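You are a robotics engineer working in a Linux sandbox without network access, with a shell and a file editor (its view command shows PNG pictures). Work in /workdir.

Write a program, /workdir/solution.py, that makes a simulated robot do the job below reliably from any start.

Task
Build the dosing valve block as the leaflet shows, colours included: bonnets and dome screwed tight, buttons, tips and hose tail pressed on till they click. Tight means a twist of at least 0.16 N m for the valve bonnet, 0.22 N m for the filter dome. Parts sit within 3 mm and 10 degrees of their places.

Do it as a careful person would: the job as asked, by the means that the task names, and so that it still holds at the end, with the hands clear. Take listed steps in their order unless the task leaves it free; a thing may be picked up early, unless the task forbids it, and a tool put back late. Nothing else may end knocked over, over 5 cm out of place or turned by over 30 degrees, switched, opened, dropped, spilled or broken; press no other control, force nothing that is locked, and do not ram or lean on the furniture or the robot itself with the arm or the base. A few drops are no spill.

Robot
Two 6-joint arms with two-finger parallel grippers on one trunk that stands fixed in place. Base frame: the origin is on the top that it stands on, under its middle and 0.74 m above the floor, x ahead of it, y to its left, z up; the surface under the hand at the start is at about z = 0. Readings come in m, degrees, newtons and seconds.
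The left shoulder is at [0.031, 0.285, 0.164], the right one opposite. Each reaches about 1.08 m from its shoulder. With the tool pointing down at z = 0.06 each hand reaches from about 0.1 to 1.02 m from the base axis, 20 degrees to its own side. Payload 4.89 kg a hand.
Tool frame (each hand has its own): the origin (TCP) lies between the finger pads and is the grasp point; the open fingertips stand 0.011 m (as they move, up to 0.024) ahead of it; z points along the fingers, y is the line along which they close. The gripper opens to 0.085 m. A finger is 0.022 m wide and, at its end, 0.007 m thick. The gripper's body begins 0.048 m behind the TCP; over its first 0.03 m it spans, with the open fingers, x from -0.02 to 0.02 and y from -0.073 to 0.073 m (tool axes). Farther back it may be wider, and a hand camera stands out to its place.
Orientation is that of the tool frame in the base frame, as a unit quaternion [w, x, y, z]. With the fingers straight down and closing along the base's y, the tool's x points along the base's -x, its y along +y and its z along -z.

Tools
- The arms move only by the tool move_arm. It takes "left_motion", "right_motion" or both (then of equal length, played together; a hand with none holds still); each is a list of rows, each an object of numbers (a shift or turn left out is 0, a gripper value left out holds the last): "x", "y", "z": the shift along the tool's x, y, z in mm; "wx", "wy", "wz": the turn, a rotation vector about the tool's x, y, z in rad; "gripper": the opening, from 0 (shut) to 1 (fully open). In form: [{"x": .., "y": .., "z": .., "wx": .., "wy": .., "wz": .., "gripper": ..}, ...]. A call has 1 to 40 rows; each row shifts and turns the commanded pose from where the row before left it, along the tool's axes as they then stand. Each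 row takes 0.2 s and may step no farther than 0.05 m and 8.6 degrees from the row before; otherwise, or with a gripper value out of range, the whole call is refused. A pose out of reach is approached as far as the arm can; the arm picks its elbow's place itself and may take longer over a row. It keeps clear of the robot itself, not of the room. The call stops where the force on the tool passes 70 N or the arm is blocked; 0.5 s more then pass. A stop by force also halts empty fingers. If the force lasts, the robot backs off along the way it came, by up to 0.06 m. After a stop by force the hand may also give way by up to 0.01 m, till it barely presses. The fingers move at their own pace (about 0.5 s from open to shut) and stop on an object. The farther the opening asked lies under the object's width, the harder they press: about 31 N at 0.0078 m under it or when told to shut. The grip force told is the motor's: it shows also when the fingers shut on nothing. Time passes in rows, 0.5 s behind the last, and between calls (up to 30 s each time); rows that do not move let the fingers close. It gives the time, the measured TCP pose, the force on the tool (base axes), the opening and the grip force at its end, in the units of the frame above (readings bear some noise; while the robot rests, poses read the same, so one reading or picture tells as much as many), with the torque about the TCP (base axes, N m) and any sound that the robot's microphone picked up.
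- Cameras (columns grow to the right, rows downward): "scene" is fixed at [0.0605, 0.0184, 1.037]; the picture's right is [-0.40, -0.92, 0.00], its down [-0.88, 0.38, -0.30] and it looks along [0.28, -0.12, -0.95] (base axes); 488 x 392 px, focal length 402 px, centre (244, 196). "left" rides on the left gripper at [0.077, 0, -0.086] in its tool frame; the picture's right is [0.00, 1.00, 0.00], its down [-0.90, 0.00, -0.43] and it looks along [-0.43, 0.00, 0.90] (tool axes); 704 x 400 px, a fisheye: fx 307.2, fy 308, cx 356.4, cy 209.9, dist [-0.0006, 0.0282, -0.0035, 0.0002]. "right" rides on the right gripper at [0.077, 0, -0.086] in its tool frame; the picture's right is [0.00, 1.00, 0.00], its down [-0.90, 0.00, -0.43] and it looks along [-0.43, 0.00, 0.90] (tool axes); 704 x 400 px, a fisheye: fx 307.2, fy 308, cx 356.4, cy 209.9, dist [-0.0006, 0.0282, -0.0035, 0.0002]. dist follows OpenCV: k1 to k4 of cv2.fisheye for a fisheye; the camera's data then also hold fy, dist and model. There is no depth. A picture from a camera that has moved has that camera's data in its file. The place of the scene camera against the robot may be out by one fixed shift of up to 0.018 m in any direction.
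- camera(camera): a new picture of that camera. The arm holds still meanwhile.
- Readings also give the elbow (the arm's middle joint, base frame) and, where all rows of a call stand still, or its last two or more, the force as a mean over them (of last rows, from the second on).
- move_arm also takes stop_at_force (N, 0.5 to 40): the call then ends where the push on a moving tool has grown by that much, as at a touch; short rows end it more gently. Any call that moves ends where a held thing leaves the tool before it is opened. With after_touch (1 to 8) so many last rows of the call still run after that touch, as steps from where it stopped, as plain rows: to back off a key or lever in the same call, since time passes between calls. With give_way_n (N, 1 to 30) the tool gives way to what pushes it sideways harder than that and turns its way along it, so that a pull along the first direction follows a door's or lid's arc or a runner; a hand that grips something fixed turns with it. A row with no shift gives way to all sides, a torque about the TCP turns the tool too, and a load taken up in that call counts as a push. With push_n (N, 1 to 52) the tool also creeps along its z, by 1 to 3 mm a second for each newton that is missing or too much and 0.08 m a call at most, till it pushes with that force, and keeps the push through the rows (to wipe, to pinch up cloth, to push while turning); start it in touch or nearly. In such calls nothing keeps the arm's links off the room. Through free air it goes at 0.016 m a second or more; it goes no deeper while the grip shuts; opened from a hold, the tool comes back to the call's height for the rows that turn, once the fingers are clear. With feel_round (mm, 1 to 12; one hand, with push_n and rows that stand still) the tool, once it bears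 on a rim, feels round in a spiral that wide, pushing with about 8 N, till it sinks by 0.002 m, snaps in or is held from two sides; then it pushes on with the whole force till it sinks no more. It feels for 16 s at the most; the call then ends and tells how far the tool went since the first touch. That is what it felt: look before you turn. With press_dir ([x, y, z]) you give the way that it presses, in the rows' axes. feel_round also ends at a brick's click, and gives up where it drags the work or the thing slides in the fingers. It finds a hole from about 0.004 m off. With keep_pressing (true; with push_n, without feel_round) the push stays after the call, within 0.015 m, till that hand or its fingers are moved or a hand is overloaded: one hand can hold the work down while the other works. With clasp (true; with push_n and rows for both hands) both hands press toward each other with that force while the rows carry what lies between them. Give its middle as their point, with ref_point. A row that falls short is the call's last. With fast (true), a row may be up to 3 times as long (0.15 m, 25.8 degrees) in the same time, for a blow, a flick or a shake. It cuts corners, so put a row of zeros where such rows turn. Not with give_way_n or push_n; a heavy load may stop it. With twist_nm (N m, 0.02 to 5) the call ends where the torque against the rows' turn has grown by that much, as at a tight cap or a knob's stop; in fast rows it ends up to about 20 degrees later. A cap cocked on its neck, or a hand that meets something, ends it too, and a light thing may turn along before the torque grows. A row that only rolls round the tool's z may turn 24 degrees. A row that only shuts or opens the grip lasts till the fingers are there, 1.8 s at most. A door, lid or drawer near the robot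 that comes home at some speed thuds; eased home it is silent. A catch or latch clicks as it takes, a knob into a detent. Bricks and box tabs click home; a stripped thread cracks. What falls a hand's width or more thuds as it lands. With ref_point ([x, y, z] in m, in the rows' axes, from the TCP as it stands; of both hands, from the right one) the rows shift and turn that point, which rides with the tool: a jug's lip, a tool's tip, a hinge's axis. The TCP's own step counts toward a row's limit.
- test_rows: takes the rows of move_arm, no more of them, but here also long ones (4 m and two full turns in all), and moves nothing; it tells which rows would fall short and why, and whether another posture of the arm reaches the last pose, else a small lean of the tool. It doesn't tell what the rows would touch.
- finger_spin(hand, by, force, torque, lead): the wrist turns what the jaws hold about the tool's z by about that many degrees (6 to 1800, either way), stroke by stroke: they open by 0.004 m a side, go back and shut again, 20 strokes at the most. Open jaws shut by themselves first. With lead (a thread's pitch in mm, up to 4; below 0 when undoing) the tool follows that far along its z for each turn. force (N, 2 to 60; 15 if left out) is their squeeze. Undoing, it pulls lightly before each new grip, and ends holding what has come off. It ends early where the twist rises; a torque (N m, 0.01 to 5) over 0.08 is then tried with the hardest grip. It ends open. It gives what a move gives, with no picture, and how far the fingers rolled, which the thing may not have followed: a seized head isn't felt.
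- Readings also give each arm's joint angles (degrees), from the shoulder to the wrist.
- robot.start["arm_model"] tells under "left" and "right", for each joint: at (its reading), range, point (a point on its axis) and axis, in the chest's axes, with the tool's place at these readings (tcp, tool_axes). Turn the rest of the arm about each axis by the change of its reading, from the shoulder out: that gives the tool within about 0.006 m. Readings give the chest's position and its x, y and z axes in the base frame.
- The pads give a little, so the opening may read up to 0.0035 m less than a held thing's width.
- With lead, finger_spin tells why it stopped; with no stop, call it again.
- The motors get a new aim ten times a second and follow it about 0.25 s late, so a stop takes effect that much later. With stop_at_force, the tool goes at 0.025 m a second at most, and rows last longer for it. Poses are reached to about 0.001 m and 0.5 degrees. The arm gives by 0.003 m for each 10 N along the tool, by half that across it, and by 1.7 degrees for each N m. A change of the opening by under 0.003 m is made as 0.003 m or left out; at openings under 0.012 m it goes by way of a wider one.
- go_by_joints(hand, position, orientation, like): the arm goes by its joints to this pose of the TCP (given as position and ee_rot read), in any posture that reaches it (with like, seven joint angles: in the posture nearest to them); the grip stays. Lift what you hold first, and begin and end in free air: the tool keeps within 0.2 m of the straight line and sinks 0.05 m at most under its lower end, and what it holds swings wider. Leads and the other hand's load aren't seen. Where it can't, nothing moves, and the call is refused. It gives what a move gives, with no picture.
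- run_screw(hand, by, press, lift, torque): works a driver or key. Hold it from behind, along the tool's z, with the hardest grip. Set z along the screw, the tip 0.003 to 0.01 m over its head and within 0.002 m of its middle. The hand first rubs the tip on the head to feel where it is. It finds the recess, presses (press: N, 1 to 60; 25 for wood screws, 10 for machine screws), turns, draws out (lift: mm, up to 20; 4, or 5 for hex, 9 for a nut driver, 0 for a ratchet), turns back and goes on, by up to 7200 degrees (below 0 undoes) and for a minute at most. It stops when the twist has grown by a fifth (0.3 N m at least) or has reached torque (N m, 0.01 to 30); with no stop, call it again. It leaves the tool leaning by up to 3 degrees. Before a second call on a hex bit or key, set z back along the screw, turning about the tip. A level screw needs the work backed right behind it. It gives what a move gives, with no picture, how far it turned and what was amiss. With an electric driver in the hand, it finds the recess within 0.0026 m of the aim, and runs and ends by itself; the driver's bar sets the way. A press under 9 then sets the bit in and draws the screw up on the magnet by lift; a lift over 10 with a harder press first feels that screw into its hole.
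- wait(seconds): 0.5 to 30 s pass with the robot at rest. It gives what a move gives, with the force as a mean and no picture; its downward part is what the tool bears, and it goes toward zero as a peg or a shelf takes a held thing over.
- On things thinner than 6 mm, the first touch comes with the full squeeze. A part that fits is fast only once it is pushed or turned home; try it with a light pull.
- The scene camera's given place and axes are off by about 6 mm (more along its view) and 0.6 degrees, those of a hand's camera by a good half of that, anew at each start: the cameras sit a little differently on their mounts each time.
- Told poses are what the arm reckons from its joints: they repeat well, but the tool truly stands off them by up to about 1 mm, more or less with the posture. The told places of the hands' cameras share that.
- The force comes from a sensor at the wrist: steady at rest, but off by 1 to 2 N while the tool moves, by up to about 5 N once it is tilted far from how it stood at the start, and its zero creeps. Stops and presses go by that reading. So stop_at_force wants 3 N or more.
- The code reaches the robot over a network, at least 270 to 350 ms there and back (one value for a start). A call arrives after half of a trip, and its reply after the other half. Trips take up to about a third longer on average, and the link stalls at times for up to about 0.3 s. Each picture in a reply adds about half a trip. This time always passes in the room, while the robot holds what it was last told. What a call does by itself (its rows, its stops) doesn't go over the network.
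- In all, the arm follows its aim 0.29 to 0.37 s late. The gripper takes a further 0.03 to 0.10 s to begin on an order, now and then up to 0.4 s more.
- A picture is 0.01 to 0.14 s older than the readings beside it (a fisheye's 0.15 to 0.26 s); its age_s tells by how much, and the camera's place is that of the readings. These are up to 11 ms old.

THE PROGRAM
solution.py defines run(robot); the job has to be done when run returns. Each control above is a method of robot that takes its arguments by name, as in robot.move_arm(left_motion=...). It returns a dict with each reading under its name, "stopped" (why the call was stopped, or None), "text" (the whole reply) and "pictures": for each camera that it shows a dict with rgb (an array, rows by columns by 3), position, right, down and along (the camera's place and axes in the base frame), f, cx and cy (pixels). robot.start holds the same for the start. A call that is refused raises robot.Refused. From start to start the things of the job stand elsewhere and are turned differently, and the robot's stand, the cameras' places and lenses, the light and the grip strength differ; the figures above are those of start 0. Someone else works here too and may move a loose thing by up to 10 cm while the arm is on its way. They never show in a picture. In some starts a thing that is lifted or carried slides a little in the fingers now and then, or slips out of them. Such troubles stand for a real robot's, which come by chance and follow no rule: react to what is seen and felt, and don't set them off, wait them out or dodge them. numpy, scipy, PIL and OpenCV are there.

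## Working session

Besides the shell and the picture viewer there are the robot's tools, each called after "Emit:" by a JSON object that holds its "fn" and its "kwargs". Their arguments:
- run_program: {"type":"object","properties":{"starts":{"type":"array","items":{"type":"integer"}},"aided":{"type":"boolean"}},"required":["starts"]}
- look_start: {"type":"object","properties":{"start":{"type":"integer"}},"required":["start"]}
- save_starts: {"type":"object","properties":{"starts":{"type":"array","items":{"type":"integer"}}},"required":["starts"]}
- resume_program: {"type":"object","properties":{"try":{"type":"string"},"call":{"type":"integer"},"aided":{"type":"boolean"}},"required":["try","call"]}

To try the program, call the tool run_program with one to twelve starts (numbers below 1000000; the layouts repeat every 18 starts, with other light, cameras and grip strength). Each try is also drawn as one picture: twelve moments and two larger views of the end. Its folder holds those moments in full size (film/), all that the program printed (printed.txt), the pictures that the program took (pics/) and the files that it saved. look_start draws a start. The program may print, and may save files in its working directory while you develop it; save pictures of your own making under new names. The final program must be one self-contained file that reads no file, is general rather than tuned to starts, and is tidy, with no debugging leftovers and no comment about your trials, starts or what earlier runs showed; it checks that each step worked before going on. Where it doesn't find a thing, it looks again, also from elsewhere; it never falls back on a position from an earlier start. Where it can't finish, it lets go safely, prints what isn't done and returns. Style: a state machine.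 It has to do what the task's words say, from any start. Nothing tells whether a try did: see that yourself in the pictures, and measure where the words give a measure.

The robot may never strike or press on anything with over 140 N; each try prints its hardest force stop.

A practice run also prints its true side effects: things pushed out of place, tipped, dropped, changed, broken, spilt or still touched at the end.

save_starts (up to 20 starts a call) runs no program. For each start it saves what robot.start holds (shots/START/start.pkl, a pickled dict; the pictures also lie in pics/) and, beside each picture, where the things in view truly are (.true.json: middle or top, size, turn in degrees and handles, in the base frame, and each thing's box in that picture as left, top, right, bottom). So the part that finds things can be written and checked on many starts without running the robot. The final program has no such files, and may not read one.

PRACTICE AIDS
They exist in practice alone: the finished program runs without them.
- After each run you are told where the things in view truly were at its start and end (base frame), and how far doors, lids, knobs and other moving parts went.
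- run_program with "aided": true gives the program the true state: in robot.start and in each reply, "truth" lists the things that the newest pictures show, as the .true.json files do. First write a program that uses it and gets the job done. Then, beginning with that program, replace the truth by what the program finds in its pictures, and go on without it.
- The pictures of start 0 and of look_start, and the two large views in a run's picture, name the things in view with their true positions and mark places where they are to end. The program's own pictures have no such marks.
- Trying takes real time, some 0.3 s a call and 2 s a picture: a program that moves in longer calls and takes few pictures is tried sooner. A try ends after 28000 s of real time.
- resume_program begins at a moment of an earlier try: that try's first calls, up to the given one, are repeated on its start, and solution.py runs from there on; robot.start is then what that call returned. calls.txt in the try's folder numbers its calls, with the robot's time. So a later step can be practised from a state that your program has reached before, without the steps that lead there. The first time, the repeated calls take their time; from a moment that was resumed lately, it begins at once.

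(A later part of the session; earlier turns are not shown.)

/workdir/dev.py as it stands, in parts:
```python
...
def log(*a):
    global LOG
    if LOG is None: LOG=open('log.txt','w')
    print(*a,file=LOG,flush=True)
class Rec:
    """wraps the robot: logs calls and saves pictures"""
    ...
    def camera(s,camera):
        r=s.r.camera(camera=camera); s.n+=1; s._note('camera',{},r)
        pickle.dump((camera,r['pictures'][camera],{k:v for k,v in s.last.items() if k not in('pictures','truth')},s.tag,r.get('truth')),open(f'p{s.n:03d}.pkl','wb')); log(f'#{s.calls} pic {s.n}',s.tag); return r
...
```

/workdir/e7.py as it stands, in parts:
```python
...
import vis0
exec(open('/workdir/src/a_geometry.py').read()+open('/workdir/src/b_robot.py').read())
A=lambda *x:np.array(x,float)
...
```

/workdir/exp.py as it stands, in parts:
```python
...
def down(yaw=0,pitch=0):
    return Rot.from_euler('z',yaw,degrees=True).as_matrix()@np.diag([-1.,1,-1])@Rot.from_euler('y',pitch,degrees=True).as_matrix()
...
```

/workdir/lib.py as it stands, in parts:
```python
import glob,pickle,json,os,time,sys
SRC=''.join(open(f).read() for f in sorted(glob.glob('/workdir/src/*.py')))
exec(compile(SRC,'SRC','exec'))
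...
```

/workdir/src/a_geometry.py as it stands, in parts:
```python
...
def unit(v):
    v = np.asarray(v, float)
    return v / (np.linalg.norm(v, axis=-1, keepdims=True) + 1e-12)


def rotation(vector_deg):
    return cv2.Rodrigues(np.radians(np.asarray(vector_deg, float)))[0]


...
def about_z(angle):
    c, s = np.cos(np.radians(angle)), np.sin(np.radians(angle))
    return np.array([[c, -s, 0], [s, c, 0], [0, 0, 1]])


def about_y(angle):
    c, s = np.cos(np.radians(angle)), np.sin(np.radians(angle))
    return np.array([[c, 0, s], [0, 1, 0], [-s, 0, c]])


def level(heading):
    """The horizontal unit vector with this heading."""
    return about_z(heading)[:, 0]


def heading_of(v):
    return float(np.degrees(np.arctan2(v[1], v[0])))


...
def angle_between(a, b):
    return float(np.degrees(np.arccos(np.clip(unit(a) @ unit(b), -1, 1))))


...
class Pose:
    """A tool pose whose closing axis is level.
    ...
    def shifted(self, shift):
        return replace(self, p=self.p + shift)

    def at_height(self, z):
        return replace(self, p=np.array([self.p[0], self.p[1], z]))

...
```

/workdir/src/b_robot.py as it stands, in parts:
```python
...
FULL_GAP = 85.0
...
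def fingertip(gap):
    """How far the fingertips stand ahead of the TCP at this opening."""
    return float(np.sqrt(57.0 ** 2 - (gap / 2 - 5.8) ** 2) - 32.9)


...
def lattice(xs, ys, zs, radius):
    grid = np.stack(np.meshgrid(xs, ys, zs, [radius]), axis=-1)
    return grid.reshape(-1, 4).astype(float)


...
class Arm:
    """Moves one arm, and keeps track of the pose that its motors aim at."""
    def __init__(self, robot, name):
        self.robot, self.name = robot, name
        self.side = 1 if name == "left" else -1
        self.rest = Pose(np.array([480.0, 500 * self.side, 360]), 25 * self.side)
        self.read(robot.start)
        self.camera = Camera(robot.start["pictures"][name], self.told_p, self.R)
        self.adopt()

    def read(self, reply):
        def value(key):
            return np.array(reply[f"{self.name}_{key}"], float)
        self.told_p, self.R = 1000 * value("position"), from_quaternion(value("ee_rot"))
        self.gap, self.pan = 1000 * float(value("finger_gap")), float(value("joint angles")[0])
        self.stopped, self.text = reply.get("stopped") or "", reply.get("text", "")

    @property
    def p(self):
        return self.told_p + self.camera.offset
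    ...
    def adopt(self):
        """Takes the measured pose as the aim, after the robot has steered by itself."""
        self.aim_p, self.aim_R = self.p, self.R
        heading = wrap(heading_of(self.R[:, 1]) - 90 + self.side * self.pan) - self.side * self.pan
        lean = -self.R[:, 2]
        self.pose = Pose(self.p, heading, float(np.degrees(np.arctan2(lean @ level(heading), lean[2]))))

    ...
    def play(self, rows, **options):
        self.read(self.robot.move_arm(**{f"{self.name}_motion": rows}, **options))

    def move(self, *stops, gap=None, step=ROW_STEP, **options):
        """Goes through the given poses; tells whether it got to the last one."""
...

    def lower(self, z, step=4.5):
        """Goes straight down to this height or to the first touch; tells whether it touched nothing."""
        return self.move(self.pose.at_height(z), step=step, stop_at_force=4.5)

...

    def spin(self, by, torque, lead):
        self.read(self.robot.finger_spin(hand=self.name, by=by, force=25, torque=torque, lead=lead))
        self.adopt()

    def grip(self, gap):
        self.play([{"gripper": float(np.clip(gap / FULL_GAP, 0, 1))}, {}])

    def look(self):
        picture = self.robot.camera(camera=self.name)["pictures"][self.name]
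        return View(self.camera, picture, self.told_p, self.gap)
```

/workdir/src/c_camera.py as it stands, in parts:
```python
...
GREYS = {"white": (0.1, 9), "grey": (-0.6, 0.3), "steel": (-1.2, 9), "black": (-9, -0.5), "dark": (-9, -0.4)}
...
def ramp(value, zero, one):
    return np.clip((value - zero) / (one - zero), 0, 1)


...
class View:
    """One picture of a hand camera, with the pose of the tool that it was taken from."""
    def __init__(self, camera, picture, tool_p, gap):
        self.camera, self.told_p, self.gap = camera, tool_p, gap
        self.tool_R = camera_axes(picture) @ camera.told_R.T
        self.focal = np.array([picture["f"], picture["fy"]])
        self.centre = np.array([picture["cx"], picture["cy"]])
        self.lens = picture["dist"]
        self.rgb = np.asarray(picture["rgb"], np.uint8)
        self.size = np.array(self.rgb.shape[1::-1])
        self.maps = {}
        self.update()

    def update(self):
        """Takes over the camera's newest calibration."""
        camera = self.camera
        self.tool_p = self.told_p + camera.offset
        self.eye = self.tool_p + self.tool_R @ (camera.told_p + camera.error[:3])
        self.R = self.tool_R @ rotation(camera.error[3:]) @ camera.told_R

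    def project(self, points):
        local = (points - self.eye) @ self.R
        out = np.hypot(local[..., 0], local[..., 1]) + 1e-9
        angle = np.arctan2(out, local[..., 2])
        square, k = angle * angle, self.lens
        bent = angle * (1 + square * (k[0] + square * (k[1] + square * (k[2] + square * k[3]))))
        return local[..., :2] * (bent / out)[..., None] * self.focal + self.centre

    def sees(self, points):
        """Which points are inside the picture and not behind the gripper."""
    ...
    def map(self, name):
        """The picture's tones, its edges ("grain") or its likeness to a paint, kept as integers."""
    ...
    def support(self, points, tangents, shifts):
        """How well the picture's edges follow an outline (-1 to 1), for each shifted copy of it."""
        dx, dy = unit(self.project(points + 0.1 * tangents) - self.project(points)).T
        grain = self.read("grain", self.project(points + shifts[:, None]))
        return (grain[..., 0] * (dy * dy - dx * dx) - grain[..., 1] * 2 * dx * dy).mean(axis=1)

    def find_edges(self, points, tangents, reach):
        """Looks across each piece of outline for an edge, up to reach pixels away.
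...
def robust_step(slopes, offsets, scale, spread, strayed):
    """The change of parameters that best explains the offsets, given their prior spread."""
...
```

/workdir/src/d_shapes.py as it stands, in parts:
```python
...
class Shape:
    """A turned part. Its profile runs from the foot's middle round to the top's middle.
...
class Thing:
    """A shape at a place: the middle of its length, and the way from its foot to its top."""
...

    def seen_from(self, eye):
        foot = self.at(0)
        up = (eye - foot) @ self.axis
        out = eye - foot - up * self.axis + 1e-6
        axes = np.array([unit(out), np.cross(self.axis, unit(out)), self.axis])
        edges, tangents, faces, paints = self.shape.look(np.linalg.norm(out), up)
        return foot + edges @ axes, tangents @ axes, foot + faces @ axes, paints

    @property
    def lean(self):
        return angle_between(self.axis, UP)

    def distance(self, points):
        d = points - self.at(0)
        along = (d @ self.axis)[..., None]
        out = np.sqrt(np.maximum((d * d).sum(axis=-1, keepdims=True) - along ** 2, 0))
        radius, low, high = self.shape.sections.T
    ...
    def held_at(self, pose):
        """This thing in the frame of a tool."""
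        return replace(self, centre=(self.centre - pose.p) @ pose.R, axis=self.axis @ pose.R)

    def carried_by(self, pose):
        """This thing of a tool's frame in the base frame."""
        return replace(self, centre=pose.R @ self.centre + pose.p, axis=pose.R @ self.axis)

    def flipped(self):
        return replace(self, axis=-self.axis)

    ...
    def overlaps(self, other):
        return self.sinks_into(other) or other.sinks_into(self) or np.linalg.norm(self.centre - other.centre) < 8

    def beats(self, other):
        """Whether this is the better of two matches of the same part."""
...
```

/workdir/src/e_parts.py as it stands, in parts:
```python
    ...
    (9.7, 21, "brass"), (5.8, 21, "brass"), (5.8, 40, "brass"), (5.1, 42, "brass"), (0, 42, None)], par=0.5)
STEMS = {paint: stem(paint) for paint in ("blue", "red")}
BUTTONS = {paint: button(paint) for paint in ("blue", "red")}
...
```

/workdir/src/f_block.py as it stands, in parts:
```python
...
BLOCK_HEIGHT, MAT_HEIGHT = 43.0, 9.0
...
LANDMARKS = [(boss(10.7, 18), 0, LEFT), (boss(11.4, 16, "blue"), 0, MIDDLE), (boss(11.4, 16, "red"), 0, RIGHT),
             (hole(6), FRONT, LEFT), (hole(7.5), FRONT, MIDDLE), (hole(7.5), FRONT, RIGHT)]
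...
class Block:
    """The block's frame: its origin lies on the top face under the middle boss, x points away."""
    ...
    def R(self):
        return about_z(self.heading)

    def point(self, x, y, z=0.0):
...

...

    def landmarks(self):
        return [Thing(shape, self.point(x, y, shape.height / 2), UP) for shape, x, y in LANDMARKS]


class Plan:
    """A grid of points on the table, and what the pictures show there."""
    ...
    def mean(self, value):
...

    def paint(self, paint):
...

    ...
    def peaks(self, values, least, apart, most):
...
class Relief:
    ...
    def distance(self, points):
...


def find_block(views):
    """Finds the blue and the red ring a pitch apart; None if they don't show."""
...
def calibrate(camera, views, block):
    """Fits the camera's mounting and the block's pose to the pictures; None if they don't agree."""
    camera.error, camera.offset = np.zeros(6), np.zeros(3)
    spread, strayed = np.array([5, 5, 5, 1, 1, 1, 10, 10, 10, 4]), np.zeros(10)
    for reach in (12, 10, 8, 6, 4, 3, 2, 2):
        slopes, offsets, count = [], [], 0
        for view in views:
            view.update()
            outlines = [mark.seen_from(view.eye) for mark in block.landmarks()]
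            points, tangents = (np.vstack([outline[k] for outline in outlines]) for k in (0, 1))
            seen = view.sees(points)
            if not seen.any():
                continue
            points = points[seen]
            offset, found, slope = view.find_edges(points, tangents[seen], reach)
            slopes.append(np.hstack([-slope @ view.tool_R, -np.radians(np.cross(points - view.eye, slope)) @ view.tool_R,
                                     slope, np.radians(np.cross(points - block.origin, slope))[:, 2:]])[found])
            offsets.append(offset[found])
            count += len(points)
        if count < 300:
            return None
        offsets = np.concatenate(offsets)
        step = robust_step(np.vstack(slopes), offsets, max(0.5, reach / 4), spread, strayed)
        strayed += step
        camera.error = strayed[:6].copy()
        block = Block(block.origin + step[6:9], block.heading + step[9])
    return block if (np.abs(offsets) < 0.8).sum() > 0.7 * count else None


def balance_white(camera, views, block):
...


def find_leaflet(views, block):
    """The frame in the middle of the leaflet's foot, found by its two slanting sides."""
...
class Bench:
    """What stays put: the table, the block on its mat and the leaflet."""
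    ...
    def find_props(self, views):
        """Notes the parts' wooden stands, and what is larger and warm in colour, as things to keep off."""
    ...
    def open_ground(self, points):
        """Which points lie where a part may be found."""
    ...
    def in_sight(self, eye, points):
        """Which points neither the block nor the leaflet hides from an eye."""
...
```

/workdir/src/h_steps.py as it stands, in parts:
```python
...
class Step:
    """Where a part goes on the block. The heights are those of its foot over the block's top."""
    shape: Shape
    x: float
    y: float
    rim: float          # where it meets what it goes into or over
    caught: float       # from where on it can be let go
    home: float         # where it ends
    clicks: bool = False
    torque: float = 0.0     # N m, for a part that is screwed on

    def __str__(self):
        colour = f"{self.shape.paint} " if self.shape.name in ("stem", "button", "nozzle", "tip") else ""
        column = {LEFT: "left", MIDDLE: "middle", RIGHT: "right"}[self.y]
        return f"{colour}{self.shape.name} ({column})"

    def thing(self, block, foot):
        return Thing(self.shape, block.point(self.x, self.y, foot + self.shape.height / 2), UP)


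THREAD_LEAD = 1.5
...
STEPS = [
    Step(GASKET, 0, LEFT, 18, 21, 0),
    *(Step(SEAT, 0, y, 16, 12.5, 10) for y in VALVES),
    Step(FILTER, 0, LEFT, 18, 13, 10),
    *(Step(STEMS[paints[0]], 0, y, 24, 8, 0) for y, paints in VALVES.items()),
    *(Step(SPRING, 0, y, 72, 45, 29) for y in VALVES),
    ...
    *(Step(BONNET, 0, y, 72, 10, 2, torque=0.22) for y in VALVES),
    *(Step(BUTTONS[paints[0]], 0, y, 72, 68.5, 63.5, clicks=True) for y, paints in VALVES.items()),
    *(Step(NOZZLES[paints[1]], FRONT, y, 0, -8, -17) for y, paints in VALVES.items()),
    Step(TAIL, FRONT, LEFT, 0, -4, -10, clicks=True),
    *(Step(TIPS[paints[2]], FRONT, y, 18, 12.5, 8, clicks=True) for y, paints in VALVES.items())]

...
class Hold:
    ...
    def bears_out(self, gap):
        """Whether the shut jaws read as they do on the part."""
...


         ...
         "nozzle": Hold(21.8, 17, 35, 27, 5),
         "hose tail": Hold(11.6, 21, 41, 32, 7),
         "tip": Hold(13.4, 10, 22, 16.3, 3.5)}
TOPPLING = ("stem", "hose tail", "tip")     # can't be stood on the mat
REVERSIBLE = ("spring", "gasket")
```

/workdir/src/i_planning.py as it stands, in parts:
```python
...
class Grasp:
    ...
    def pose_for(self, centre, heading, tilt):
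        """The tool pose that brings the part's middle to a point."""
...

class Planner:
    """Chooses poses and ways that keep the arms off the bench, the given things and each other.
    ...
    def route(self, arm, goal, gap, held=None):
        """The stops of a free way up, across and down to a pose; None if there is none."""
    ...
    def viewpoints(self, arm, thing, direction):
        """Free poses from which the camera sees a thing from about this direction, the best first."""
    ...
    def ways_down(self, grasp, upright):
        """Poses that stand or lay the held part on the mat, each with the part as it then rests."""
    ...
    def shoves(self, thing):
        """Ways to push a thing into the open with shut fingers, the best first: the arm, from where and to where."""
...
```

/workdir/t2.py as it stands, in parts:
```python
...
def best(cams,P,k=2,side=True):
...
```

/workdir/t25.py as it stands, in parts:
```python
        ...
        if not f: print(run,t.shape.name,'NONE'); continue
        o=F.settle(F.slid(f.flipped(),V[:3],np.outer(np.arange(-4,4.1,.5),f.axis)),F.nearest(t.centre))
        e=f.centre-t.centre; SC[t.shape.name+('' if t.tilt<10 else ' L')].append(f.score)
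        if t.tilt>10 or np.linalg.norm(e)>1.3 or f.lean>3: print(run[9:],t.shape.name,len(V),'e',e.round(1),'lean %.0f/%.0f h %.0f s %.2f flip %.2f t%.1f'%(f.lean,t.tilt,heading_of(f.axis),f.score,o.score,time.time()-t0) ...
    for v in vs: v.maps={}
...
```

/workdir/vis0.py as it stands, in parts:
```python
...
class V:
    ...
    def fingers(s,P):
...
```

```bash
cd /workdir && export OMP_NUM_THREADS=1 OPENBLAS_NUM_THREADS=1; cat > src/g_finding.py <<'E'


# ---------------------------------------------------------------- finding the parts

SURE, LIKELY, DOUBTFUL = 0.8, 0.5, 0.3      # scores of a match
LYING = {"stem": (98, 70), "nozzle": (90, 78), "hose tail": (90, 104), "gasket": ()}
RAISED = {"gasket": (0, 7), "hose tail": (0, 2), "tip": (0, 2)}       # by their stands
REVERSIBLE = ("spring", "gasket")


def resting(shape, point, axis):
    """The shape with this axis, lying or standing on the given point."""
    r, z = shape.corners.T
    drop = (r * np.hypot(axis[0], axis[1]) - (z - shape.height / 2) * axis[2]).max()
    return Thing(shape, point + drop * UP, axis)


def axes_at(leans, apart):
    return [about_z(heading) @ about_y(lean)[:, 2] for lean in leans for heading in range(0, 360, apart)]


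def lying_axes(shape):
    """The ways in which a shape can lie: on its head, level, or with one end of it on the ground."""
    return [-UP, *axes_at(LYING.get(shape.name, (90,)), 15)]


def disc(radius, step):
    points = lattice(*[np.arange(-radius, radius + 0.1, step)] * 2, [0], 0)[:, :3]
    return points[np.linalg.norm(points, axis=1) <= radius]


class Finder:
    """Finds parts in a set of pictures, in which the given solids may hide them."""

    def __init__(self, bench, views, screens=()):
        self.bench, self.views, self.screens = bench, views, screens

    def shown(self, view, points):
        shown = view.sees(points) & self.bench.in_sight(view.eye, points)
        if self.screens and shown.any():
            rays = unit(view.eye - points)
            for screen in self.screens:
                ahead = ((screen.centre - points) * rays).sum(axis=1, keepdims=True)
                near = np.linalg.norm(points + np.maximum(ahead, 0) * rays - screen.centre, axis=1) < screen.shape.reach
                along = np.maximum(ahead[near] + screen.shape.reach * np.linspace(-1, 1, 25), 1.5)
                walk = points[near, None] + along[..., None] * rays[near, None]
                shown[near] &= screen.distance(walk).min(axis=1) > -0.2
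        return shown

    def around(self, point):
        """A finder with the three pictures that show a point best."""
        points = point + np.vstack([12 * np.eye(3), -12 * np.eye(3)[:2]])
        views = [view for view in self.views if (view.sees(points) & self.bench.in_sight(view.eye, points)).mean() > 0.6]
        return Finder(self.bench, sorted(views, key=lambda view: np.linalg.norm(view.eye - point))[:3], self.screens)

    def rate(self, thing, shifts):
        """How well the pictures bear out a thing's outline and paints, for each shifted copy of it."""
        total, weights = np.zeros(len(shifts)), 0.0
        for view in self.views:
            edges, tangents, faces, paints = thing.seen_from(view.eye)
            on_edge, on_face = np.split(self.shown(view, np.vstack([edges, faces])), [len(edges)])
            if on_edge.sum() < 8 or not on_face.any():
                continue
            thin = max(1, on_edge.sum() // 45) if len(shifts) > 1 else 1
            outline = view.support(edges[on_edge][::thin], tangents[on_edge][::thin], shifts)
            pixels, paints = view.project(faces[on_face][::thin] + shifts[:, None]), paints[on_face][::thin]
            colour = sum(view.read(paint, pixels[:, paints == paint]).sum(axis=1) for paint in set(paints)) / len(paints)
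            total += on_edge.mean() * outline * ramp(colour, 0.25, 0.9)
            weights += on_edge.mean()
        return total / max(weights, 0.5 * len(self.views), 0.5) / thing.shape.par

    def slid(self, thing, shifts):
        """The thing, shifted by the best of the given shifts."""
        scores = self.rate(thing, shifts)
        return replace(thing, centre=thing.centre + shifts[scores.argmax()], score=float(scores.max()))

    def edges_of(self, thing, reach):
        """For each piece of a thing's outline in each picture: where it is, and what View.find_edges tells."""
        pieces = [(np.zeros((0, 3)), np.zeros(0), np.zeros(0, bool), np.zeros((0, 3)))]
        for view in self.views:
            edges, tangents, _, _ = thing.seen_from(view.eye)
            seen = self.shown(view, edges)
            if seen.any():
                pieces.append((edges[seen], *view.find_edges(edges[seen], tangents[seen], reach)))
        return [np.concatenate(column) for column in zip(*pieces)]

    def snugness(self, thing):
        """The share of a thing's outline that lies right on an edge of the pictures."""
        _, offsets, found, _ = self.edges_of(thing, 2)
        return (found * np.exp(-(offsets / 0.7) ** 2)).sum() / (len(found) + 5)

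    def refine(self, thing, spread, axes=np.eye(3)):
        """Moves a thing onto the pictures' edges; spread says how far it may shift along and turn about the axes."""
        strayed = np.zeros(6)
        for reach in (4, 3, 2, 2):
            points, offsets, found, slopes = self.edges_of(thing, reach)
            slopes = np.hstack([slopes @ axes, np.radians(np.cross(points - thing.centre, slopes)) @ axes])
            # The errors along an outline hang together, so a picture counts as a few readings only.
            trust = min(1, np.sqrt((20 * len(self.views) + 1) / (found.sum() + 1)))
            step = robust_step(slopes[found], offsets[found], max(0.5, reach / 4), trust * np.array(spread), strayed)
            strayed += step
            thing = replace(thing, centre=thing.centre + axes @ step[:3], axis=rotation(axes @ step[3:]) @ thing.axis)
        return self.slid(thing, np.zeros((1, 3)))

    def settle(self, thing):
        """Refines a guess; a thing stands straight unless leaning fits it clearly better."""
        free = self.refine(thing, [6, 6, 2, 10, 10, 10])
        if abs(free.axis[2]) < 0.98:
            return free
        straight = self.refine(replace(free, axis=np.sign(free.axis[2]) * UP), [6, 6, 1, 0.01, 0.01, 0.01])
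        return free if free.score > straight.score + 0.06 else straight

    def search(self, shape, point, axes, radius, tries=3):
        """The best match of a shape near a point, resting with one of the given axes; None if there is none."""
        finder = self.around(point)
        if not finder.views:
            return None
        shifts = disc(radius, np.linalg.norm(finder.views[0].eye - point) / 125)
        grounds = self.bench.ground(point + shifts)
        guesses = [finder.slid(resting(shape, np.append(point[:2], ground + raised), axis), shifts[grounds == ground])
                   for ground, axis in product(set(grounds), axes)
                   for raised in (RAISED.get(shape.name, (0,)) if axis[2] > 0.9 else (0,))]
        guesses = sorted(guesses, key=lambda guess: -guess.score)[:tries]
        return max((finder.settle(guess) for guess in guesses if guess.score > 0.25),
                   key=lambda match: match.score, default=None)

    def tidied(self, thing):
        """The thing, no lower than the ground lets it be, and right side up if that is all the same."""
        if thing.shape.name in REVERSIBLE and thing.lean > 90:
            thing = thing.flipped()
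        lowest = resting(thing.shape, np.append(thing.centre[:2], self.bench.ground(thing.centre)), thing.axis).centre
        return replace(thing, centre=lowest) if 0 < lowest[2] - thing.centre[2] < 3 else thing

    def examine(self, shape, point, radius):
        """The best match of a shape that rests near a point in any way, with its two ends told apart."""
        match = self.search(shape, point, [UP, *lying_axes(shape), *axes_at((35, 72), 20)], radius, tries=6)
        if match and shape.name not in REVERSIBLE:
            other = self.settle(self.slid(match.flipped(), np.outer(np.arange(-4, 4.1, 0.5), match.axis)))
            match = max(match, other, key=lambda thing: self.snugness(thing) - 0.15 * (thing.lean > 130))
        return match and self.tidied(match)

    def follow(self, thing):
        """Where a resting thing is now, if it has moved by a few millimetres at most."""
        spread = [2, 2, 0.3, 0.01, 0.01, 0.01 if thing.lean < 1 else 5]
        return max((self.refine(start, spread) for start in (thing, self.slid(thing, disc(6, 0.8)))),
                   key=lambda match: match.score - 0.03 * np.linalg.norm(match.centre - thing.centre))

    def in_hand(self, thing, tool_R):
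        """Where a held thing sits between the pads: about as it was taken, or where it has slid to."""
        kept = self.refine(thing, [1, 0.3, 0.5, 0.5, 2, 0.5], tool_R)
        shifts = np.outer(np.arange(-9, 9.1, 0.7), tool_R[:, 0])
        turned = [replace(thing, axis=rotation(turn * tool_R[:, 1]) @ thing.axis) for turn in range(-24, 25, 6)]
        start = max((self.slid(guess, shifts) for guess in turned), key=lambda guess: guess.score)
        slid = self.refine(start, [2, 0.3, 2, 0.5, 6, 0.5], tool_R)
        return slid if self.snugness(slid) > self.snugness(kept) + 0.08 else kept

    def block_now(self):
        """The block as the pictures show it, if they bear that out; else as it was known."""
        block = self.bench.block
        marks = self.refine(Landmarks(LANDMARKS[0][0], block.origin, block.R[:, 0]), [1, 1, 0.01, 0.01, 0.01, 0.2])
        return marks.block if self.snugness(marks) > 0.4 else block

    def survey(self, wanted, known):
        """Finds as many of each shape as wanted, keeping off the things already known."""
        plan = Plan(self.views, lambda points: self.bench.ground(points) + 11, self.bench.in_sight)
        free, clutter = self.bench.open_ground(plan.points), plan.clutter()
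        matches = []
        for upright, shape in product((True, False), sorted(wanted, key=lambda shape: shape.paint in GREYS)):
            likely = cv2.GaussianBlur(plan.paint(shape.paint), (0, 0), shape.radius / 2 / plan.STEP)
            if shape.paint in GREYS:
                likely = clutter * (0.7 + likely) * (upright | (self.bench.stands.away > 6))
                for thing in known + [match for match in matches if match.score > SURE]:
                    likely *= thing.distance(plan.points) > 8
            radius = max(14, (0.7 if shape.paint in GREYS else 0.4) * shape.height)
            for spot in plan.peaks(likely * free, 0.06, 0.7 * shape.radius + 10, 50 if upright else 20):
                sure = [match for match in matches if match.score > SURE]
                if not upright and sum(match.shape is shape for match in sure) >= wanted[shape]:
                    break
                if any(thing.distance(spot) < (8 if thing.shape is shape else 0) for thing in known + sure):
                    continue
                match = self.search(shape, spot, [UP] if upright else lying_axes(shape), radius)
                if match and self.bench.open_ground(match.centre) and not any(map(match.overlaps, known)):
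                    matches = [other for other in matches if not match.beats(other)]
                    matches += [] if any(other.beats(match) for other in matches) else [match]
        found = []
        for match in sorted(matches, key=self.promise, reverse=True):
            if (match.score > DOUBTFUL and not any(map(match.overlaps, found))
                    and sum(thing.shape is match.shape for thing in found) < wanted[match.shape]):
                found.append(match)
        return [self.tidied(match) for match in found]

    def promise(self, match):
        """A match's score, less for what is rare: a part on its head, or on the block."""
        on_block = self.bench.ground(match.centre) > self.bench.table + MAT_HEIGHT + 1
        return match.score * (1 - match.lean / 500) * (0.6 if on_block else 1)
E
python - <<'E'
p='/workdir/src/h_steps.py'; s=open(p).read()
s=s.replace('REVERSIBLE = ("spring", "gasket")\n','')
open(p,'w').write(s)
p='/workdir/src/f_block.py'; s=open(p).read()
s=s.replace('''
    def landmarks(self):
        return [Thing(shape, self.point(x, y, shape.height / 2), UP) for shape, x, y in LANDMARKS]
''','''
    def seen_from(self, eye):
        marks = [Thing(shape, self.point(x, y, shape.height / 2), UP) for shape, x, y in LANDMARKS]
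        return [np.concatenate(column) for column in zip(*(mark.seen_from(eye) for mark in marks))]


class Landmarks(Thing):
    """The block's bosses and holes as one thing, whose axis is the block's x."""

    @property
    def block(self):
        return Block(self.centre, heading_of(self.axis))

    def seen_from(self, eye):
        return self.block.seen_from(eye)
''')
s=s.replace('''            outlines = [mark.seen_from(view.eye) for mark in block.landmarks()]
            points, tangents = (np.vstack([outline[k] for outline in outlines]) for k in (0, 1))
''','''            points, tangents, _, _ = block.seen_from(view.eye)
''')
open(p,'w').write(s)
p='/workdir/t25.py'; s=open(p).read()
s=s.replace("o=F.settle(F.slid(f.flipped(),V[:3],np.outer(np.arange(-4,4.1,.5),f.axis)),F.nearest(t.centre))","o=F.settle(F.slid(f.flipped(),np.outer(np.arange(-4,4.1,.5),f.axis)))").replace("f.score,o.score,time","F.snugness(f),F.snugness(o),time")
open(p,'w').write(s)
E
(python t25.py 0 > v/o1.txt 2>&1; python t10.py 0 1 2 3 4 5 >> v/o1.txt 2>&1 ) & python t25.py 1 > v/o2.txt 2>&1;python t10.py 6 7 9 11 15 17 >> v/o2.txt 2>&1; wait; cat v/o1.txt v/o2.txt
```

```text
0 bonnet 3 e [0.5 0.7 0.4] lean 92/90 h 28 s 0.53 flip 0.57 t0.7
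0 tip 2 e [ 0.2 -0.1 -0.1] lean 87/90 h 75 s 0.61 flip 0.50 t0.5
2 tip 2 e [ 0.1 -0.2 -0.3] lean 87/90 h 92 s 0.63 flip 0.51 t0.5
4 tip 2 e [ 0.4 -0.2 -0.6] lean 91/90 h -119 s 0.62 flip 0.50 t0.5
6 seat 2 e [ 0.   0.4 -0.1] lean 35/37 h -180 s 0.71 flip 0.82 t0.5
6 bonnet 3 e [0.8 0.1 0.2] lean 90/90 h -59 s 0.52 flip 0.53 t0.6
6 tip 2 e [-0.2 -0.1  0.2] lean 88/90 h 22 s 0.60 flip 0.51 t0.4
9 bonnet 3 e [ 0.6 -0.1  0.3] lean 92/90 h -84 s 0.57 flip 0.55 t0.6
9 tip 2 e [ 0.4 -0.3  0. ] lean 90/90 h -137 s 0.68 flip 0.45 t0.4
15 bonnet 3 e [ 0.2 -0.2  0.4] lean 91/90 h -42 s 0.60 flip 0.62 t0.5
15 tip 2 e [-0.2 -0.2  0.2] lean 88/90 h 51 s 0.60 flip 0.50 t0.5
bonnet L 1.12-1.15-1.17; seat L 1.23-1.23-1.23; tip L 1.00-1.15-1.21
start0 t 0.3 16.2 
start1 t 0.3 14.4 
start2 t 0.3 15.4 
start3 t 0.3 19.2 
start4 t 0.3 20.2 
start5 t 0.3 19.9 
black dome 0.90-1.04-1.21; black nozzle 0.98-1.06-1.14; blue button 1.33-1.33-1.36; blue stem 1.01-1.11-1.13; brass hose tail 0.64-0.76-1.29; green seat 0.90-1.21-1.26; orange gasket 1.31-1.36-1.37; purple tip L 0.78-0.85-1.12; red button 1.30-1.33-1.36; red stem 0.90-0.98-1.03; steel spring 0.39-0.81-1.03; teal filter 0.84-1.16-1.24; white bonnet 1.19-1.23-1.29; white bonnet L 0.64-0.82-1.07; white nozzle 1.20-1.28-1.31; yellow tip 1.23-1.35-1.40
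1 tip 3 e [ 0.4 -0.1 -0.5] lean 87/90 h 177 s 0.50 flip 0.42 t0.7
3 bonnet 3 e [-0.1  0.1 -0.1] lean 91/90 h -70 s 0.59 flip 0.54 t0.6
3 tip 3 e [-0.3 -0.4  0.4] lean 81/90 h 177 s 0.54 flip 0.45 t0.6
5 tip 3 e [-0.3  0.  -0.2] lean 88/90 h -132 s 0.67 flip 0.55 t0.6
11 filter 3 e [1.3 0.1 0.5] lean 91/90 h 0 s 0.63 flip 0.64 t0.6
11 bonnet 3 e [ 1.  -0.7  0.1] lean 91/90 h -6 s 0.50 flip 0.62 t0.6
11 tip 2 e [0.9 0.2 0.1] lean 69/70 h -40 s 0.60 flip 0.53 t0.5
17 tip 2 e [0.3 0.  0.1] lean 89/90 h 15 s 0.63 flip 0.56 t0.4
bonnet L 1.17-1.18-1.19; filter L 0.97-0.97-0.97; tip L 1.00-1.09-1.15
start6 t 0.3 24.7 green seat e1.1 lean 87/37 s0.83
start7 t 0.3 26.6 
start9 t 0.3 25.2 
start11 t 0.3 21.3 teal filter e4.0 lean 89/90 s0.32
start15 t 0.3 18.1 
start17 t 0.3 10.2 teal filter e3.1 lean 7/0 s1.16
black dome 0.85-1.02-1.27; black nozzle 0.75-1.10-1.12; blue button 1.33-1.35-1.36; blue stem 0.87-1.09-1.15; brass hose tail 0.61-0.72-1.31; green seat 1.16-1.25-1.27; green seat L 0.83-0.83-0.83; orange gasket 1.35-1.36-1.37; purple tip L 0.49-0.88-0.96; red button 1.32-1.34-1.37; red stem 0.98-1.02-1.06; steel spring 0.43-0.85-1.20; teal filter 1.09-1.11-1.16; teal filter L 0.32-0.32-0.32; white bonnet 1.16-1.23-1.28; white bonnet L 0.72-1.04-1.10; white nozzle 0.92-1.04-1.27; white nozzle L 0.61-0.61-0.61; yellow tip 1.26-1.35-1.55
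```

```bash
cd /workdir && python - <<'E'
p='/workdir/src/g_finding.py'; s=open(p).read()
s=s.replace("key=lambda thing: self.snugness(thing) - 0.15 * (thing.lean > 130))","key=lambda thing: self.snugness(thing) + 0.5 * thing.score - 0.25 * (thing.lean > 130))")
open(p,'w').write(s)
p='/workdir/src/b_robot.py'; s=open(p).read()
s=s.replace('''        self.read(robot.start)
''','''        self.clicks = 0
        self.read(robot.start)
''')
s=s.replace('''reply.get("text", "")

''','''reply.get("text", "")
        self.clicks += any(sound in self.text.partition("heard")[2] for sound in ("snap", "click"))

''',1)
s=s.replace('''    @property
    def clicked(self):
        return any(sound in self.text.partition("heard")[2] for sound in ("snap", "click"))

''','')
a=s.index("    def lower(self"); b=s.index("    def spin(")
s=s[:a]+'''    def feel(self, *stops, force=4.5, step=4.5):
        """Goes through the given poses until the push has grown by this force; tells whether it never did."""
        return self.move(*stops, step=step, stop_at_force=force)

    def rise(self, by):
        return self.move(self.pose.shifted(by * UP), step=15)

    def push(self, force, **options):
        if abs(self.pose.tilt) > 5:
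            options["press_dir"] = [float(c) for c in self.R.T @ -UP]
        self.play([{}] * 8, push_n=force, **options)
        self.adopt()

'''+s[b:]
open(p,'w').write(s)
E
cat > src/j_job.py <<'E'


# ---------------------------------------------------------------- the job

# Poses (x, y on the arm's own side, z, tilt) from which an arm sees its half of the table.
SWEEP = [(450, 330, 210, -12), (380, 330, 200, 10), (290, 330, 190, 28),
         (290, 110, 190, 28), (380, 110, 200, 10), (450, 110, 210, -12)]
SWEEP_SHIFTS = [(0, 0, 0), (-20, 70, 10), (0, -70, 20)]
# Poses (x, y, z from the block's origin, heading, tilt) from which a camera is calibrated.
CALIBRATION = [(35, 0, 87, 0, -20), (-10, 0, 77, 0, 0), (-65, 0, 67, 0, 25), (-35, 35, 67, -80, 45), (-35, -35, 67, 80, 45)]
PATIENCE = 14           # setbacks in one step


class Job:
    """The state machine. Each state is a method that returns the next one; None ends the job.

    survey > choose > (inspect) > plan > approach > pick > carry > aim > insert > (screw, press) > check > choose ...
    A part that can't be fitted as it lies goes from aim to set_down and is taken anew;
    one that isn't where it was goes to search, and one that can't be taken to shove.
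    """

    def __init__(self, robot):
        self.arms = [Arm(robot, "right"), Arm(robot, "left")]
        self.arm = self.arms[0]     # the one at work; the other is parked
        self.bench = None
        self.progress = 0           # how many steps are done
        self.tries = Counter()      # of this step, by kind
        self.loose = []             # the parts on the bench, but for the one that is worked on
        self.mirages = []           # matches that a closer look didn't bear out
        self.part = self.grasp = self.last_seen = None

    def run(self):
        state = self.survey
        while state:
            state = state()

    # ------------------------------------------------------------ what the states share

    @property
    def step(self):
        return STEPS[self.progress]

    @property
    def fitted(self):
        return [step.thing(self.bench.block, step.home) for step in STEPS[:self.progress]]

    @property
    def holding(self):
        return self.grasp is not None and self.grasp.hold.bears_out(self.arm.gap)

    @property
    def held(self):
        return self.grasp.held.carried_by(self.arm)

    @property
    def foot(self):
        """The height of the held part's foot over the block's top."""
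        return self.held.at(0)[2] - self.bench.block.origin[2]

    def planner(self, *more):
        things = self.loose + self.fitted + [thing for thing in more if thing]
        return Planner(self.bench, self.arms, things, shake=6.0 * self.tries["setback"])

    def finder(self, views, *more):
        return Finder(self.bench, views, [thing for thing in (*self.loose, *self.fitted, *more) if thing.score > LIKELY])

    def setback(self, state):
        self.tries["setback"] += 1
        return state if self.tries["setback"] < PATIENCE else self.finish

    def travel(self, goal, gap=FULL_GAP):
        """Takes the empty hand to a pose by a free way; tells whether it got there."""
        stops = self.planner(self.part).route(self.arm, goal, max(gap, self.arm.gap))
        return bool(stops) and self.arm.move(*stops, gap=gap)

    def park(self):
        arm = self.arm
        if not arm.parked and not (self.bench and self.travel(arm.rest, arm.gap)):
            arm.move(arm.pose.at_height(max(250, arm.pose.p[2])), arm.rest)

    def use(self, arm):
        if arm is not self.arm:
            self.park()
            self.arm = arm

    def use_arm_near(self, point):
        if self.arm.side * (point[1] + 30) < -150:
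            self.use(next(arm for arm in self.arms if arm is not self.arm))

    def look_at(self, thing, directions):
        """Pictures of a thing from about the given directions."""
        views = []
        for direction in directions:
            poses = islice(self.planner(self.part).viewpoints(self.arm, thing, direction), 3)
            if any(self.travel(pose) for pose in poses):
                views.append(self.arm.look())
        return views

    def sweep(self):
        """Pictures of the whole table, from other places each time."""
        shift, views = SWEEP_SHIFTS[self.tries["sweep"] % len(SWEEP_SHIFTS)], []
        self.tries["sweep"] += 1
        for arm in sorted(self.arms, key=lambda arm: arm is not self.arm):
            self.use(arm)
            for x, y, z, tilt in SWEEP:
                pose = Pose((np.array([x, y, z], float) + shift) * [1, arm.side, 1], 0, tilt)
                if self.travel(pose, 0) if self.bench else arm.move(pose, gap=0):
                    views.append(arm.look())
        return views

    def calibrate(self, arm, block):
        """Calibrates an arm's camera; gives the block as that arm sees it, or None."""
        self.use(arm)
        poses, views = [Pose(block.point(x, y, z), heading, tilt) for x, y, z, heading, tilt in CALIBRATION], []
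        arm.move(arm.pose.at_height(max(210, arm.pose.p[2])), poses[0].at_height(210), gap=FULL_GAP)
        for pose in poses:
            arm.move(pose)
            views.append(arm.look())
        block = calibrate(arm.camera, views, block)
        if block:
            balance_white(arm.camera, views, block)
        arm.adopt()
        arm.move(poses[1], poses[1].at_height(210))
        return block

    def missing(self):
        """How many of each shape are still needed and not known to lie anywhere."""
        return Counter(step.shape for step in STEPS[self.progress:]) - Counter(thing.shape for thing in self.loose)

    def let_go(self):
        self.arm.grip(self.grasp.width + 8)
        self.arm.rise(HOVER + 5)
        self.grasp = None

    # ------------------------------------------------------------ states: finding

    def survey(self):
        """Calibrates both cameras on the block, and maps the bench and the parts."""
        if self.tries["sweep"] == len(SWEEP_SHIFTS):
            return self.finish
        self.arms[1].move(self.arms[1].rest)
        views = self.sweep()
        rough = find_block(views)
        blocks = {arm: rough and self.calibrate(arm, rough) for arm in reversed(self.arms)}
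        if not all(blocks.values()):
            return self.survey
        block = blocks[self.arms[0]]
        for arm in self.arms:
            arm.camera.offset = block.origin - blocks[arm].origin
            arm.adopt()
        for view in views:
            view.update()
        self.bench = Bench(block, find_leaflet([view for view in views if view.eye[0] > 300], block))
        self.bench.find_props(views)
        self.loose = Finder(self.bench, views).survey(self.missing(), [])
        self.tries.clear()
        return self.choose

    def choose(self):
        """Takes up the part for the next step."""
        if self.progress == len(STEPS):
            return self.finish
        candidates = [thing for thing in self.loose if thing.shape is self.step.shape]
        if not candidates:
            return self.search
        self.part = max(candidates, key=lambda thing: min(thing.score, SURE) - thing.lean / 500)
        self.loose.remove(self.part)
        return self.plan if self.part.score > SURE and self.part.lean < 1 else self.inspect

    def inspect(self):
        """Looks at the part from close by and from several sides."""
        part = self.part
        self.use_arm_near(part.centre)
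        front = self.bench.block.heading + 180
        if 25 < part.lean < 155:
            ends = [sign * level(heading_of(part.axis)) for sign in (1, -1)]
            directions = [UP + 0.3 * level(front), *(UP + 1.1 * end for end in ends)]
        else:
            directions = [UP + 0.8 * level(front + turn) for turn in (-50, 50)]
        self.part = self.finder(self.look_at(part, directions)).examine(part.shape, part.centre, 22)
        if self.part and self.part.score > LIKELY and not any(map(self.part.overlaps, self.fitted)):
            self.loose = [thing for thing in self.loose if not (thing.overlaps(self.part) and thing.score < self.part.score)]
            return self.plan
        self.part, self.last_seen = None, part.centre
        self.mirages.append(replace(part, score=0))
        return self.setback(self.choose)

    def search(self):
        """Looks for the missing parts: around where one was last, and then all over."""
        self.part = None
        if self.last_seen is not None:
            area = Thing(AREA, np.append(self.last_seen[:2], self.bench.ground(self.last_seen) + 10), UP)
            self.last_seen = None
            self.use_arm_near(area.centre)
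            views = self.look_at(area, [UP + 0.5 * level(heading) for heading in (100, 180, -100)])
            mirages = [thing for thing in self.mirages if thing.shape.paint in GREYS and self.tries["mirage"]]
            self.tries["mirage"] += 1
            found = self.finder(views).survey(self.missing(), self.loose + self.fitted + mirages)
            self.loose += [thing for thing in found if thing.score > LIKELY]
            return self.choose
        if self.tries["sweep"] == len(SWEEP_SHIFTS):
            return self.finish
        views, self.loose = self.sweep(), []
        self.loose = self.finder(views).survey(self.missing(), self.fitted)
        return self.choose

    # ------------------------------------------------------------ states: taking

    def plan(self):
        self.grasp = self.planner().plan(self.part, self.step)
        return self.approach if self.grasp else self.setback(self.shove)

    def shove(self):
        """Pushes a part that the jaws can't get round into the open."""
        for arm, start, end in islice(self.planner().shoves(self.part), 3):
            self.use(arm)
            if self.travel(start.shifted(HOVER * UP), 0):
                if arm.feel(start):
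                    arm.feel(end, step=3)
                self.part = replace(self.part, centre=self.part.centre + (arm.p - start.p) * [0.75, 0.75, 0])
                arm.rise(HOVER)
                break
        return self.inspect

    def approach(self):
        """Brings the open jaws over the part, and makes sure that it is still there."""
        grasp, self.grasp = self.grasp, None
        self.use(grasp.arm)
        if not self.travel(grasp.pose.shifted(HOVER * UP), grasp.opening):
            return self.setback(self.plan)
        seen = self.finder([self.arm.look()]).follow(self.part)
        if seen.score < LIKELY:
            return self.setback(self.inspect)
        shift, turn = seen.centre - self.part.centre, angle_between(seen.axis, self.part.axis)
        self.part = seen
        if np.linalg.norm(shift) > 3 or turn > 6:
            return self.setback(self.plan)
        self.grasp = replace(grasp, pose=grasp.pose.shifted(shift * [1, 1, 0]))
        return self.pick

    def pick(self):
        arm, grasp = self.arm, self.grasp
        arm.feel(grasp.pose.shifted(30 * UP), grasp.pose)
        if arm.p[2] < grasp.pose.p[2] + 2.5:
            arm.grip(grasp.hold.squeeze)
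        if not self.holding:
            self.arm.grip(grasp.opening)
            self.arm.rise(HOVER)
            self.grasp = None
            return self.setback(self.inspect)
        held = self.part.held_at(arm)
        held.centre[1] = -grasp.hold.beside
        held.axis = unit(held.axis * ([0, 1, 0] if grasp.by_the_ends else [1, 0, 1]))
        grasp.held, self.part = held, None
        arm.rise(HOVER)
        return self.carry

    def carry(self):
        """Takes the part to over its place, or to over the spot where it is to be set down."""
        grasp, step = self.grasp, self.step
        if not self.holding:
            return self.lost
        goal = grasp.goal.shifted((CLEAR if grasp.staged else CLEAR + step.rim - step.caught) * UP)
        stops = self.planner().route(self.arm, goal, grasp.width, grasp.held)
        arrived = bool(stops) and self.arm.move(*stops, step=30)
        if not self.holding:
            return self.lost
        return self.aim if arrived else self.setback(self.put_aside)

    def lost(self):
        """The part has left the jaws."""
        self.last_seen, self.grasp = self.held.centre, None
        self.arm.rise(20)
        return self.setback(self.search)

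    def put_aside(self):
        """Finds a spot on the mat for a held part that can't be fitted as it is held."""
        grasp, planner = replace(self.grasp, pose=self.arm.pose), self.planner()
        for upright in (True, False):
            if not upright or grasp.rights and grasp.held.shape.name not in TOPPLING:
                for goal, _ in planner.ways_down(grasp, upright):
                    self.grasp = replace(grasp, goal=goal, staged=True)
                    return self.carry
        return self.finish

    def set_down(self):
        arm, grasp = self.arm, self.grasp
        spot = grasp.held.carried_by(grasp.goal)
        tilt = grasp.slant if spot.lean < 45 else grasp.goal.tilt
        axis = Pose(spot.centre, grasp.goal.heading, tilt).R @ grasp.held.axis
        self.part = resting(spot.shape, np.append(spot.centre[:2], self.bench.ground(spot.centre)), axis)
        pose = grasp.pose_for(self.part.centre, grasp.goal.heading, tilt)
        arm.feel(pose.shifted(5 * UP)) and arm.feel(pose.shifted(-6 * UP), force=3.5, step=1.5)
        self.let_go()
        return self.inspect

    # ------------------------------------------------------------ states: fitting

    def aim(self):
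        """Sees how the part sits in the jaws, and where the block is from here."""
        arm, grasp = self.arm, self.grasp
        view = arm.look()
        seen = Finder(self.bench, [view]).in_hand(self.held, arm.R)
        if seen.score > DOUBTFUL:
            grasp.held = seen.held_at(arm)
        if grasp.staged:
            return self.set_down
        self.bench.block = self.finder([view], replace(self.held, score=1)).block_now()
        return self.insert if grasp.rights else self.setback(self.put_aside)

    def insert(self):
        """Lowers the part into its place until it bears there."""
        arm, grasp, step = self.arm, self.grasp, self.step

        def at(foot):
            return grasp.pose_for(step.thing(self.bench.block, foot).centre, grasp.goal.heading, grasp.slant)

        arm.clicks = 0
        arm.feel(at(step.rim + 12), at(step.rim + 4)) and arm.feel(at(step.home - 2), step=2.5)
        if self.holding and self.foot > step.caught + 1:
            arm.push(9, feel_round=3)
        if self.holding and self.foot > step.caught + 1:
            arm.move(at(step.rim + CLEAR), step=10)
            self.tries["insert"] += 1
            return self.setback(self.aim if self.tries["insert"] % 3 else self.put_aside)
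        if self.holding and step.push and not arm.clicks:
            arm.feel(arm.pose.shifted(-(self.foot - step.home + step.push / 2) * UP), force=step.push, step=1.2)
        if step.torque and self.holding:
            return self.screw
        self.let_go()
        return self.press if step.clicks and not arm.clicks else self.check

    def screw(self):
        """Takes the cap anew, with the hand right over its thread, and turns it until it is tight."""
        arm, step, hold = self.arm, self.step, self.grasp.hold
        height = self.foot + hold.height - hold.depth + fingertip(hold.width)
        arm.grip(hold.width + 10)
        arm.feel(Pose(self.bench.block.point(step.x, step.y, height), arm.pose.heading))
        arm.grip(0)
        arm.push(8)
        for _ in range(4):
            arm.spin(1500, step.torque, THREAD_LEAD)
            if arm.stopped:
                break
        self.tries["tight"] = "torque asked for" in arm.stopped
        self.let_go()
        return self.check

    def press(self):
        """Presses the part home from above with shut fingers."""
        arm, step = self.arm, self.step
        top = Pose(self.bench.block.point(step.x, step.y, step.home + step.shape.height + fingertip(0)))
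        self.part = step.thing(self.bench.block, step.caught)
        if self.travel(top.shifted(25 * UP), 0):
            arm.feel(top.shifted(-3 * UP), step=2.5)
            arm.push(30 if step.clicks else 12)
            arm.rise(30)
        self.tries["press"] += 1
        return self.check

    def check(self):
        """Looks whether the part sits where it should."""
        step, block = self.step, self.bench.block
        self.part = step.thing(block, step.home)
        finder = self.finder(self.look_at(self.part, [UP - 1.1 * block.R[:, 0]]))
        seen = finder.slid(self.part, np.outer(np.arange(-2, step.rim - step.home + 2, 0.5), UP))
        seen = finder.refine(seen, [0.3, 0.6, 3, 3, 3, 0.01])
        self.seen = seen
        high = seen.centre[2] - self.part.centre[2]
        fastened = self.arm.clicks if step.clicks else self.tries["tight"] if step.torque else True
        if seen.score > DOUBTFUL and high < 2.5 and seen.lean < 8 and fastened:
            self.progress += 1
            self.part = None
            self.tries.clear()
            return self.choose
        return self.finish

    def finish(self):
        """Lets go of what is held, parks the arms and tells what isn't done."""
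        if self.holding:
            self.arm.feel(self.arm.pose.at_height(self.bench.table))
            self.let_go()
        self.park()
        if self.progress < len(STEPS):
            print("Not done:", ", ".join(map(str, STEPS[self.progress:])))


def run(robot):
    Job(robot).run()
E
python - <<'E'
p='/workdir/src/h_steps.py'; s=open(p).read()
a=s.index("    clicks: bool"); b=s.index("    def __str__")
s=s[:a]+'''    push: float = 0.0       # N, with which it is pushed there
    clicks: bool = False
    torque: float = 0.0     # N m, for a part that is screwed on

'''+s[b:]
s=s.replace("return Thing(self.shape, block.point(self.x, self.y, foot + self.shape.height / 2), UP)","return Thing(self.shape, block.point(self.x, self.y, foot + self.shape.height / 2), UP, 1.0)")
s=s.replace("16, 12.5, 10)","16, 12.5, 10, push=6)").replace("18, 13, 10)","18, 13, 10, push=6)").replace("24, 8, 0)","24, 8, 0, push=5)").replace("63.5, clicks","63.5, push=14, clicks").replace("-8, -17)","-8, -17, push=8)").replace("-10, clicks","-10, push=16, clicks").replace("12.5, 8, clicks","12.5, 8, push=13, clicks")
open(p,'w').write(s)
p='/workdir/src/e_parts.py'; s=open(p).read()
s=s.replace('STEMS = {','AREA = Shape("area", None, [(0, 0, None), (110, 0, None), (110, 2, None), (0, 2, None)])   # of the table, to be looked at\nSTEMS = {')
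open(p,'w').write(s)
p='/workdir/src/c_camera.py'; s=open(p).read()
s=s.replace('''        self.maps = {}
        self.update()
''','''        self.update()
''').replace('''        camera = self.camera
        self.tool_p =''','''        camera, self.maps = self.camera, {}
        self.tool_p =''')
open(p,'w').write(s)
E
cat src/h_steps.py | sed -n 25,40p
```

```text
THREAD_LEAD = 1.5
VALVES = {MIDDLE: ("blue", "white", "yellow"), RIGHT: ("red", "black", "purple")}
STEPS = [
    Step(GASKET, 0, LEFT, 18, 21, 0),
    *(Step(SEAT, 0, y, 16, 12.5, 10, push=6) for y in VALVES),
    Step(FILTER, 0, LEFT, 18, 13, 10, push=6),
    *(Step(STEMS[paints[0]], 0, y, 24, 8, 0, push=5) for y, paints in VALVES.items()),
    *(Step(SPRING, 0, y, 72, 45, 29) for y in VALVES),
    Step(DOME, 0, LEFT, 52, 13, 5.5, torque=0.3),
    *(Step(BONNET, 0, y, 72, 10, 2, torque=0.22) for y in VALVES),
    *(Step(BUTTONS[paints[0]], 0, y, 72, 68.5, 63.5, push=14, clicks=True) for y, paints in VALVES.items()),
    *(Step(NOZZLES[paints[1]], FRONT, y, 0, -8, -17, push=8) for y, paints in VALVES.items()),
    Step(TAIL, FRONT, LEFT, 0, -4, -10, push=16, clicks=True),
    *(Step(TIPS[paints[2]], FRONT, y, 18, 12.5, 8, push=13, clicks=True) for y, paints in VALVES.items())]
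```

```bash
cd /workdir && cat > devsol.py <<'E'
import sys,glob,traceback; sys.path.insert(0,'/workdir')
from dev import *
exec(compile(''.join(open(f).read() for f in sorted(glob.glob('/workdir/src/*.py'))),'SRC','exec'))
def T(t): return 'None' if not t else '%s %s %s l%.1f h%.0f s%.2f'%(t.shape.paint,t.shape.name,np.round(t.centre,1),t.lean,heading_of(t.axis),t.score)
def P(p): return '%s h%.0f t%.1f'%(np.round(p.p,1),p.heading,p.tilt)
def spy(cls,name,fmt):
    f=getattr(cls,name)
    def g(s,*a,**k):
        t0=time.process_time(); r=f(s,*a,**k); log('   ',name,fmt(s,a,r),'cpu%.1f'%(time.process_time()-t0)); return r
    setattr(cls,name,g)
spy(Finder,'examine',lambda s,a,r:T(r)+(' snug %.2f n%d'%(s.snugness(r),len(s.views)) if r else ''))
spy(Finder,'follow',lambda s,a,r:T(r)+' d%s snug %.2f'%(np.round(r.centre-a[0].centre,1),s.snugness(r)))
spy(Finder,'in_hand',lambda s,a,r:'%s d%s turn%s s%.2f snug %.2f'%(r.shape.name,np.round((r.centre-a[0].centre)@a[1],1),np.round(np.degrees(np.cross(a[0].axis,r.axis))@a[1],1),r.score,s.snugness(r)))
spy(Finder,'block_now',lambda s,a,r:'%s %.2f snug %.2f'%(np.round(r.origin,2),r.heading,s.snugness(Landmarks(GASKET,r.origin,r.R[:,0]))))
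spy(Finder,'survey',lambda s,a,r:''.join('\n      '+T(t) for t in r))
SUM=[]
def run(robot):
    R=Rec(robot); job=Job(R); state=job.survey; trail=[]
    try:
        while state:
            n=state.__name__; st=str(job.step) if job.progress<len(STEPS) else 'end'; R.tag=f'{job.progress} {n}'; log('==',n,st,dict(job.tries) or '')
            pickle.dump(dict(calls=R.calls,state=n,progress=job.progress,bench=job.bench and (job.bench.block.origin,job.bench.block.heading,job.bench.leaflet.origin,job.bench.leaflet.heading),cams={a.name:a.camera.__dict__ for a in job.arms},
                loose=[(SHAPES.index(t.shape),t.centre,t.axis,t.score) for t in job.loose],part=job.part and (SHAPES.index(job.part.shape),job.part.centre,job.part.axis,job.part.score),
                held=job.grasp and (SHAPES.index(job.grasp.held.shape),job.grasp.held.centre,job.grasp.held.axis,1.),pic=R.n),open('states.pk','ab'))
            sb=job.tries['setback']; state=state()
            if n=='plan' and job.grasp: g=job.grasp; log('    ',g.arm.name,P(g.pose),'open %.0f'%g.opening,'>',P(g.goal),'STAGED' if g.staged else '')
            if job.tries['setback']>sb or n in('search','shove'): trail.append(f'{job.progress}:{n}')
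    except Exception:
        log(traceback.format_exc()); print(traceback.format_exc()[-500:])
    print('done',job.progress,'t%.0f cpu%.0f'%(R.last['time_s'],time.process_time()),' '.join(trail))
E
python - <<'E'
p='/workdir/src/j_job.py'; s=open(p).read()
s=s.replace('''        self.seen = seen
''','''        log("    CHECK", step, np.round(seen.centre - self.part.centre, 1), "lean %.1f s%.2f snug %.2f" % (seen.lean, seen.score, finder.snugness(seen)), self.arm.clicks, self.tries["tight"])
''').replace("if seen.score > DOUBTFUL and high < 2.5 and seen.lean < 8 and fastened:","if True:")
open(p,'w').write(s)
E
cp devsol.py solution.py; python -c "import solution"
```

```text
(no output)
```

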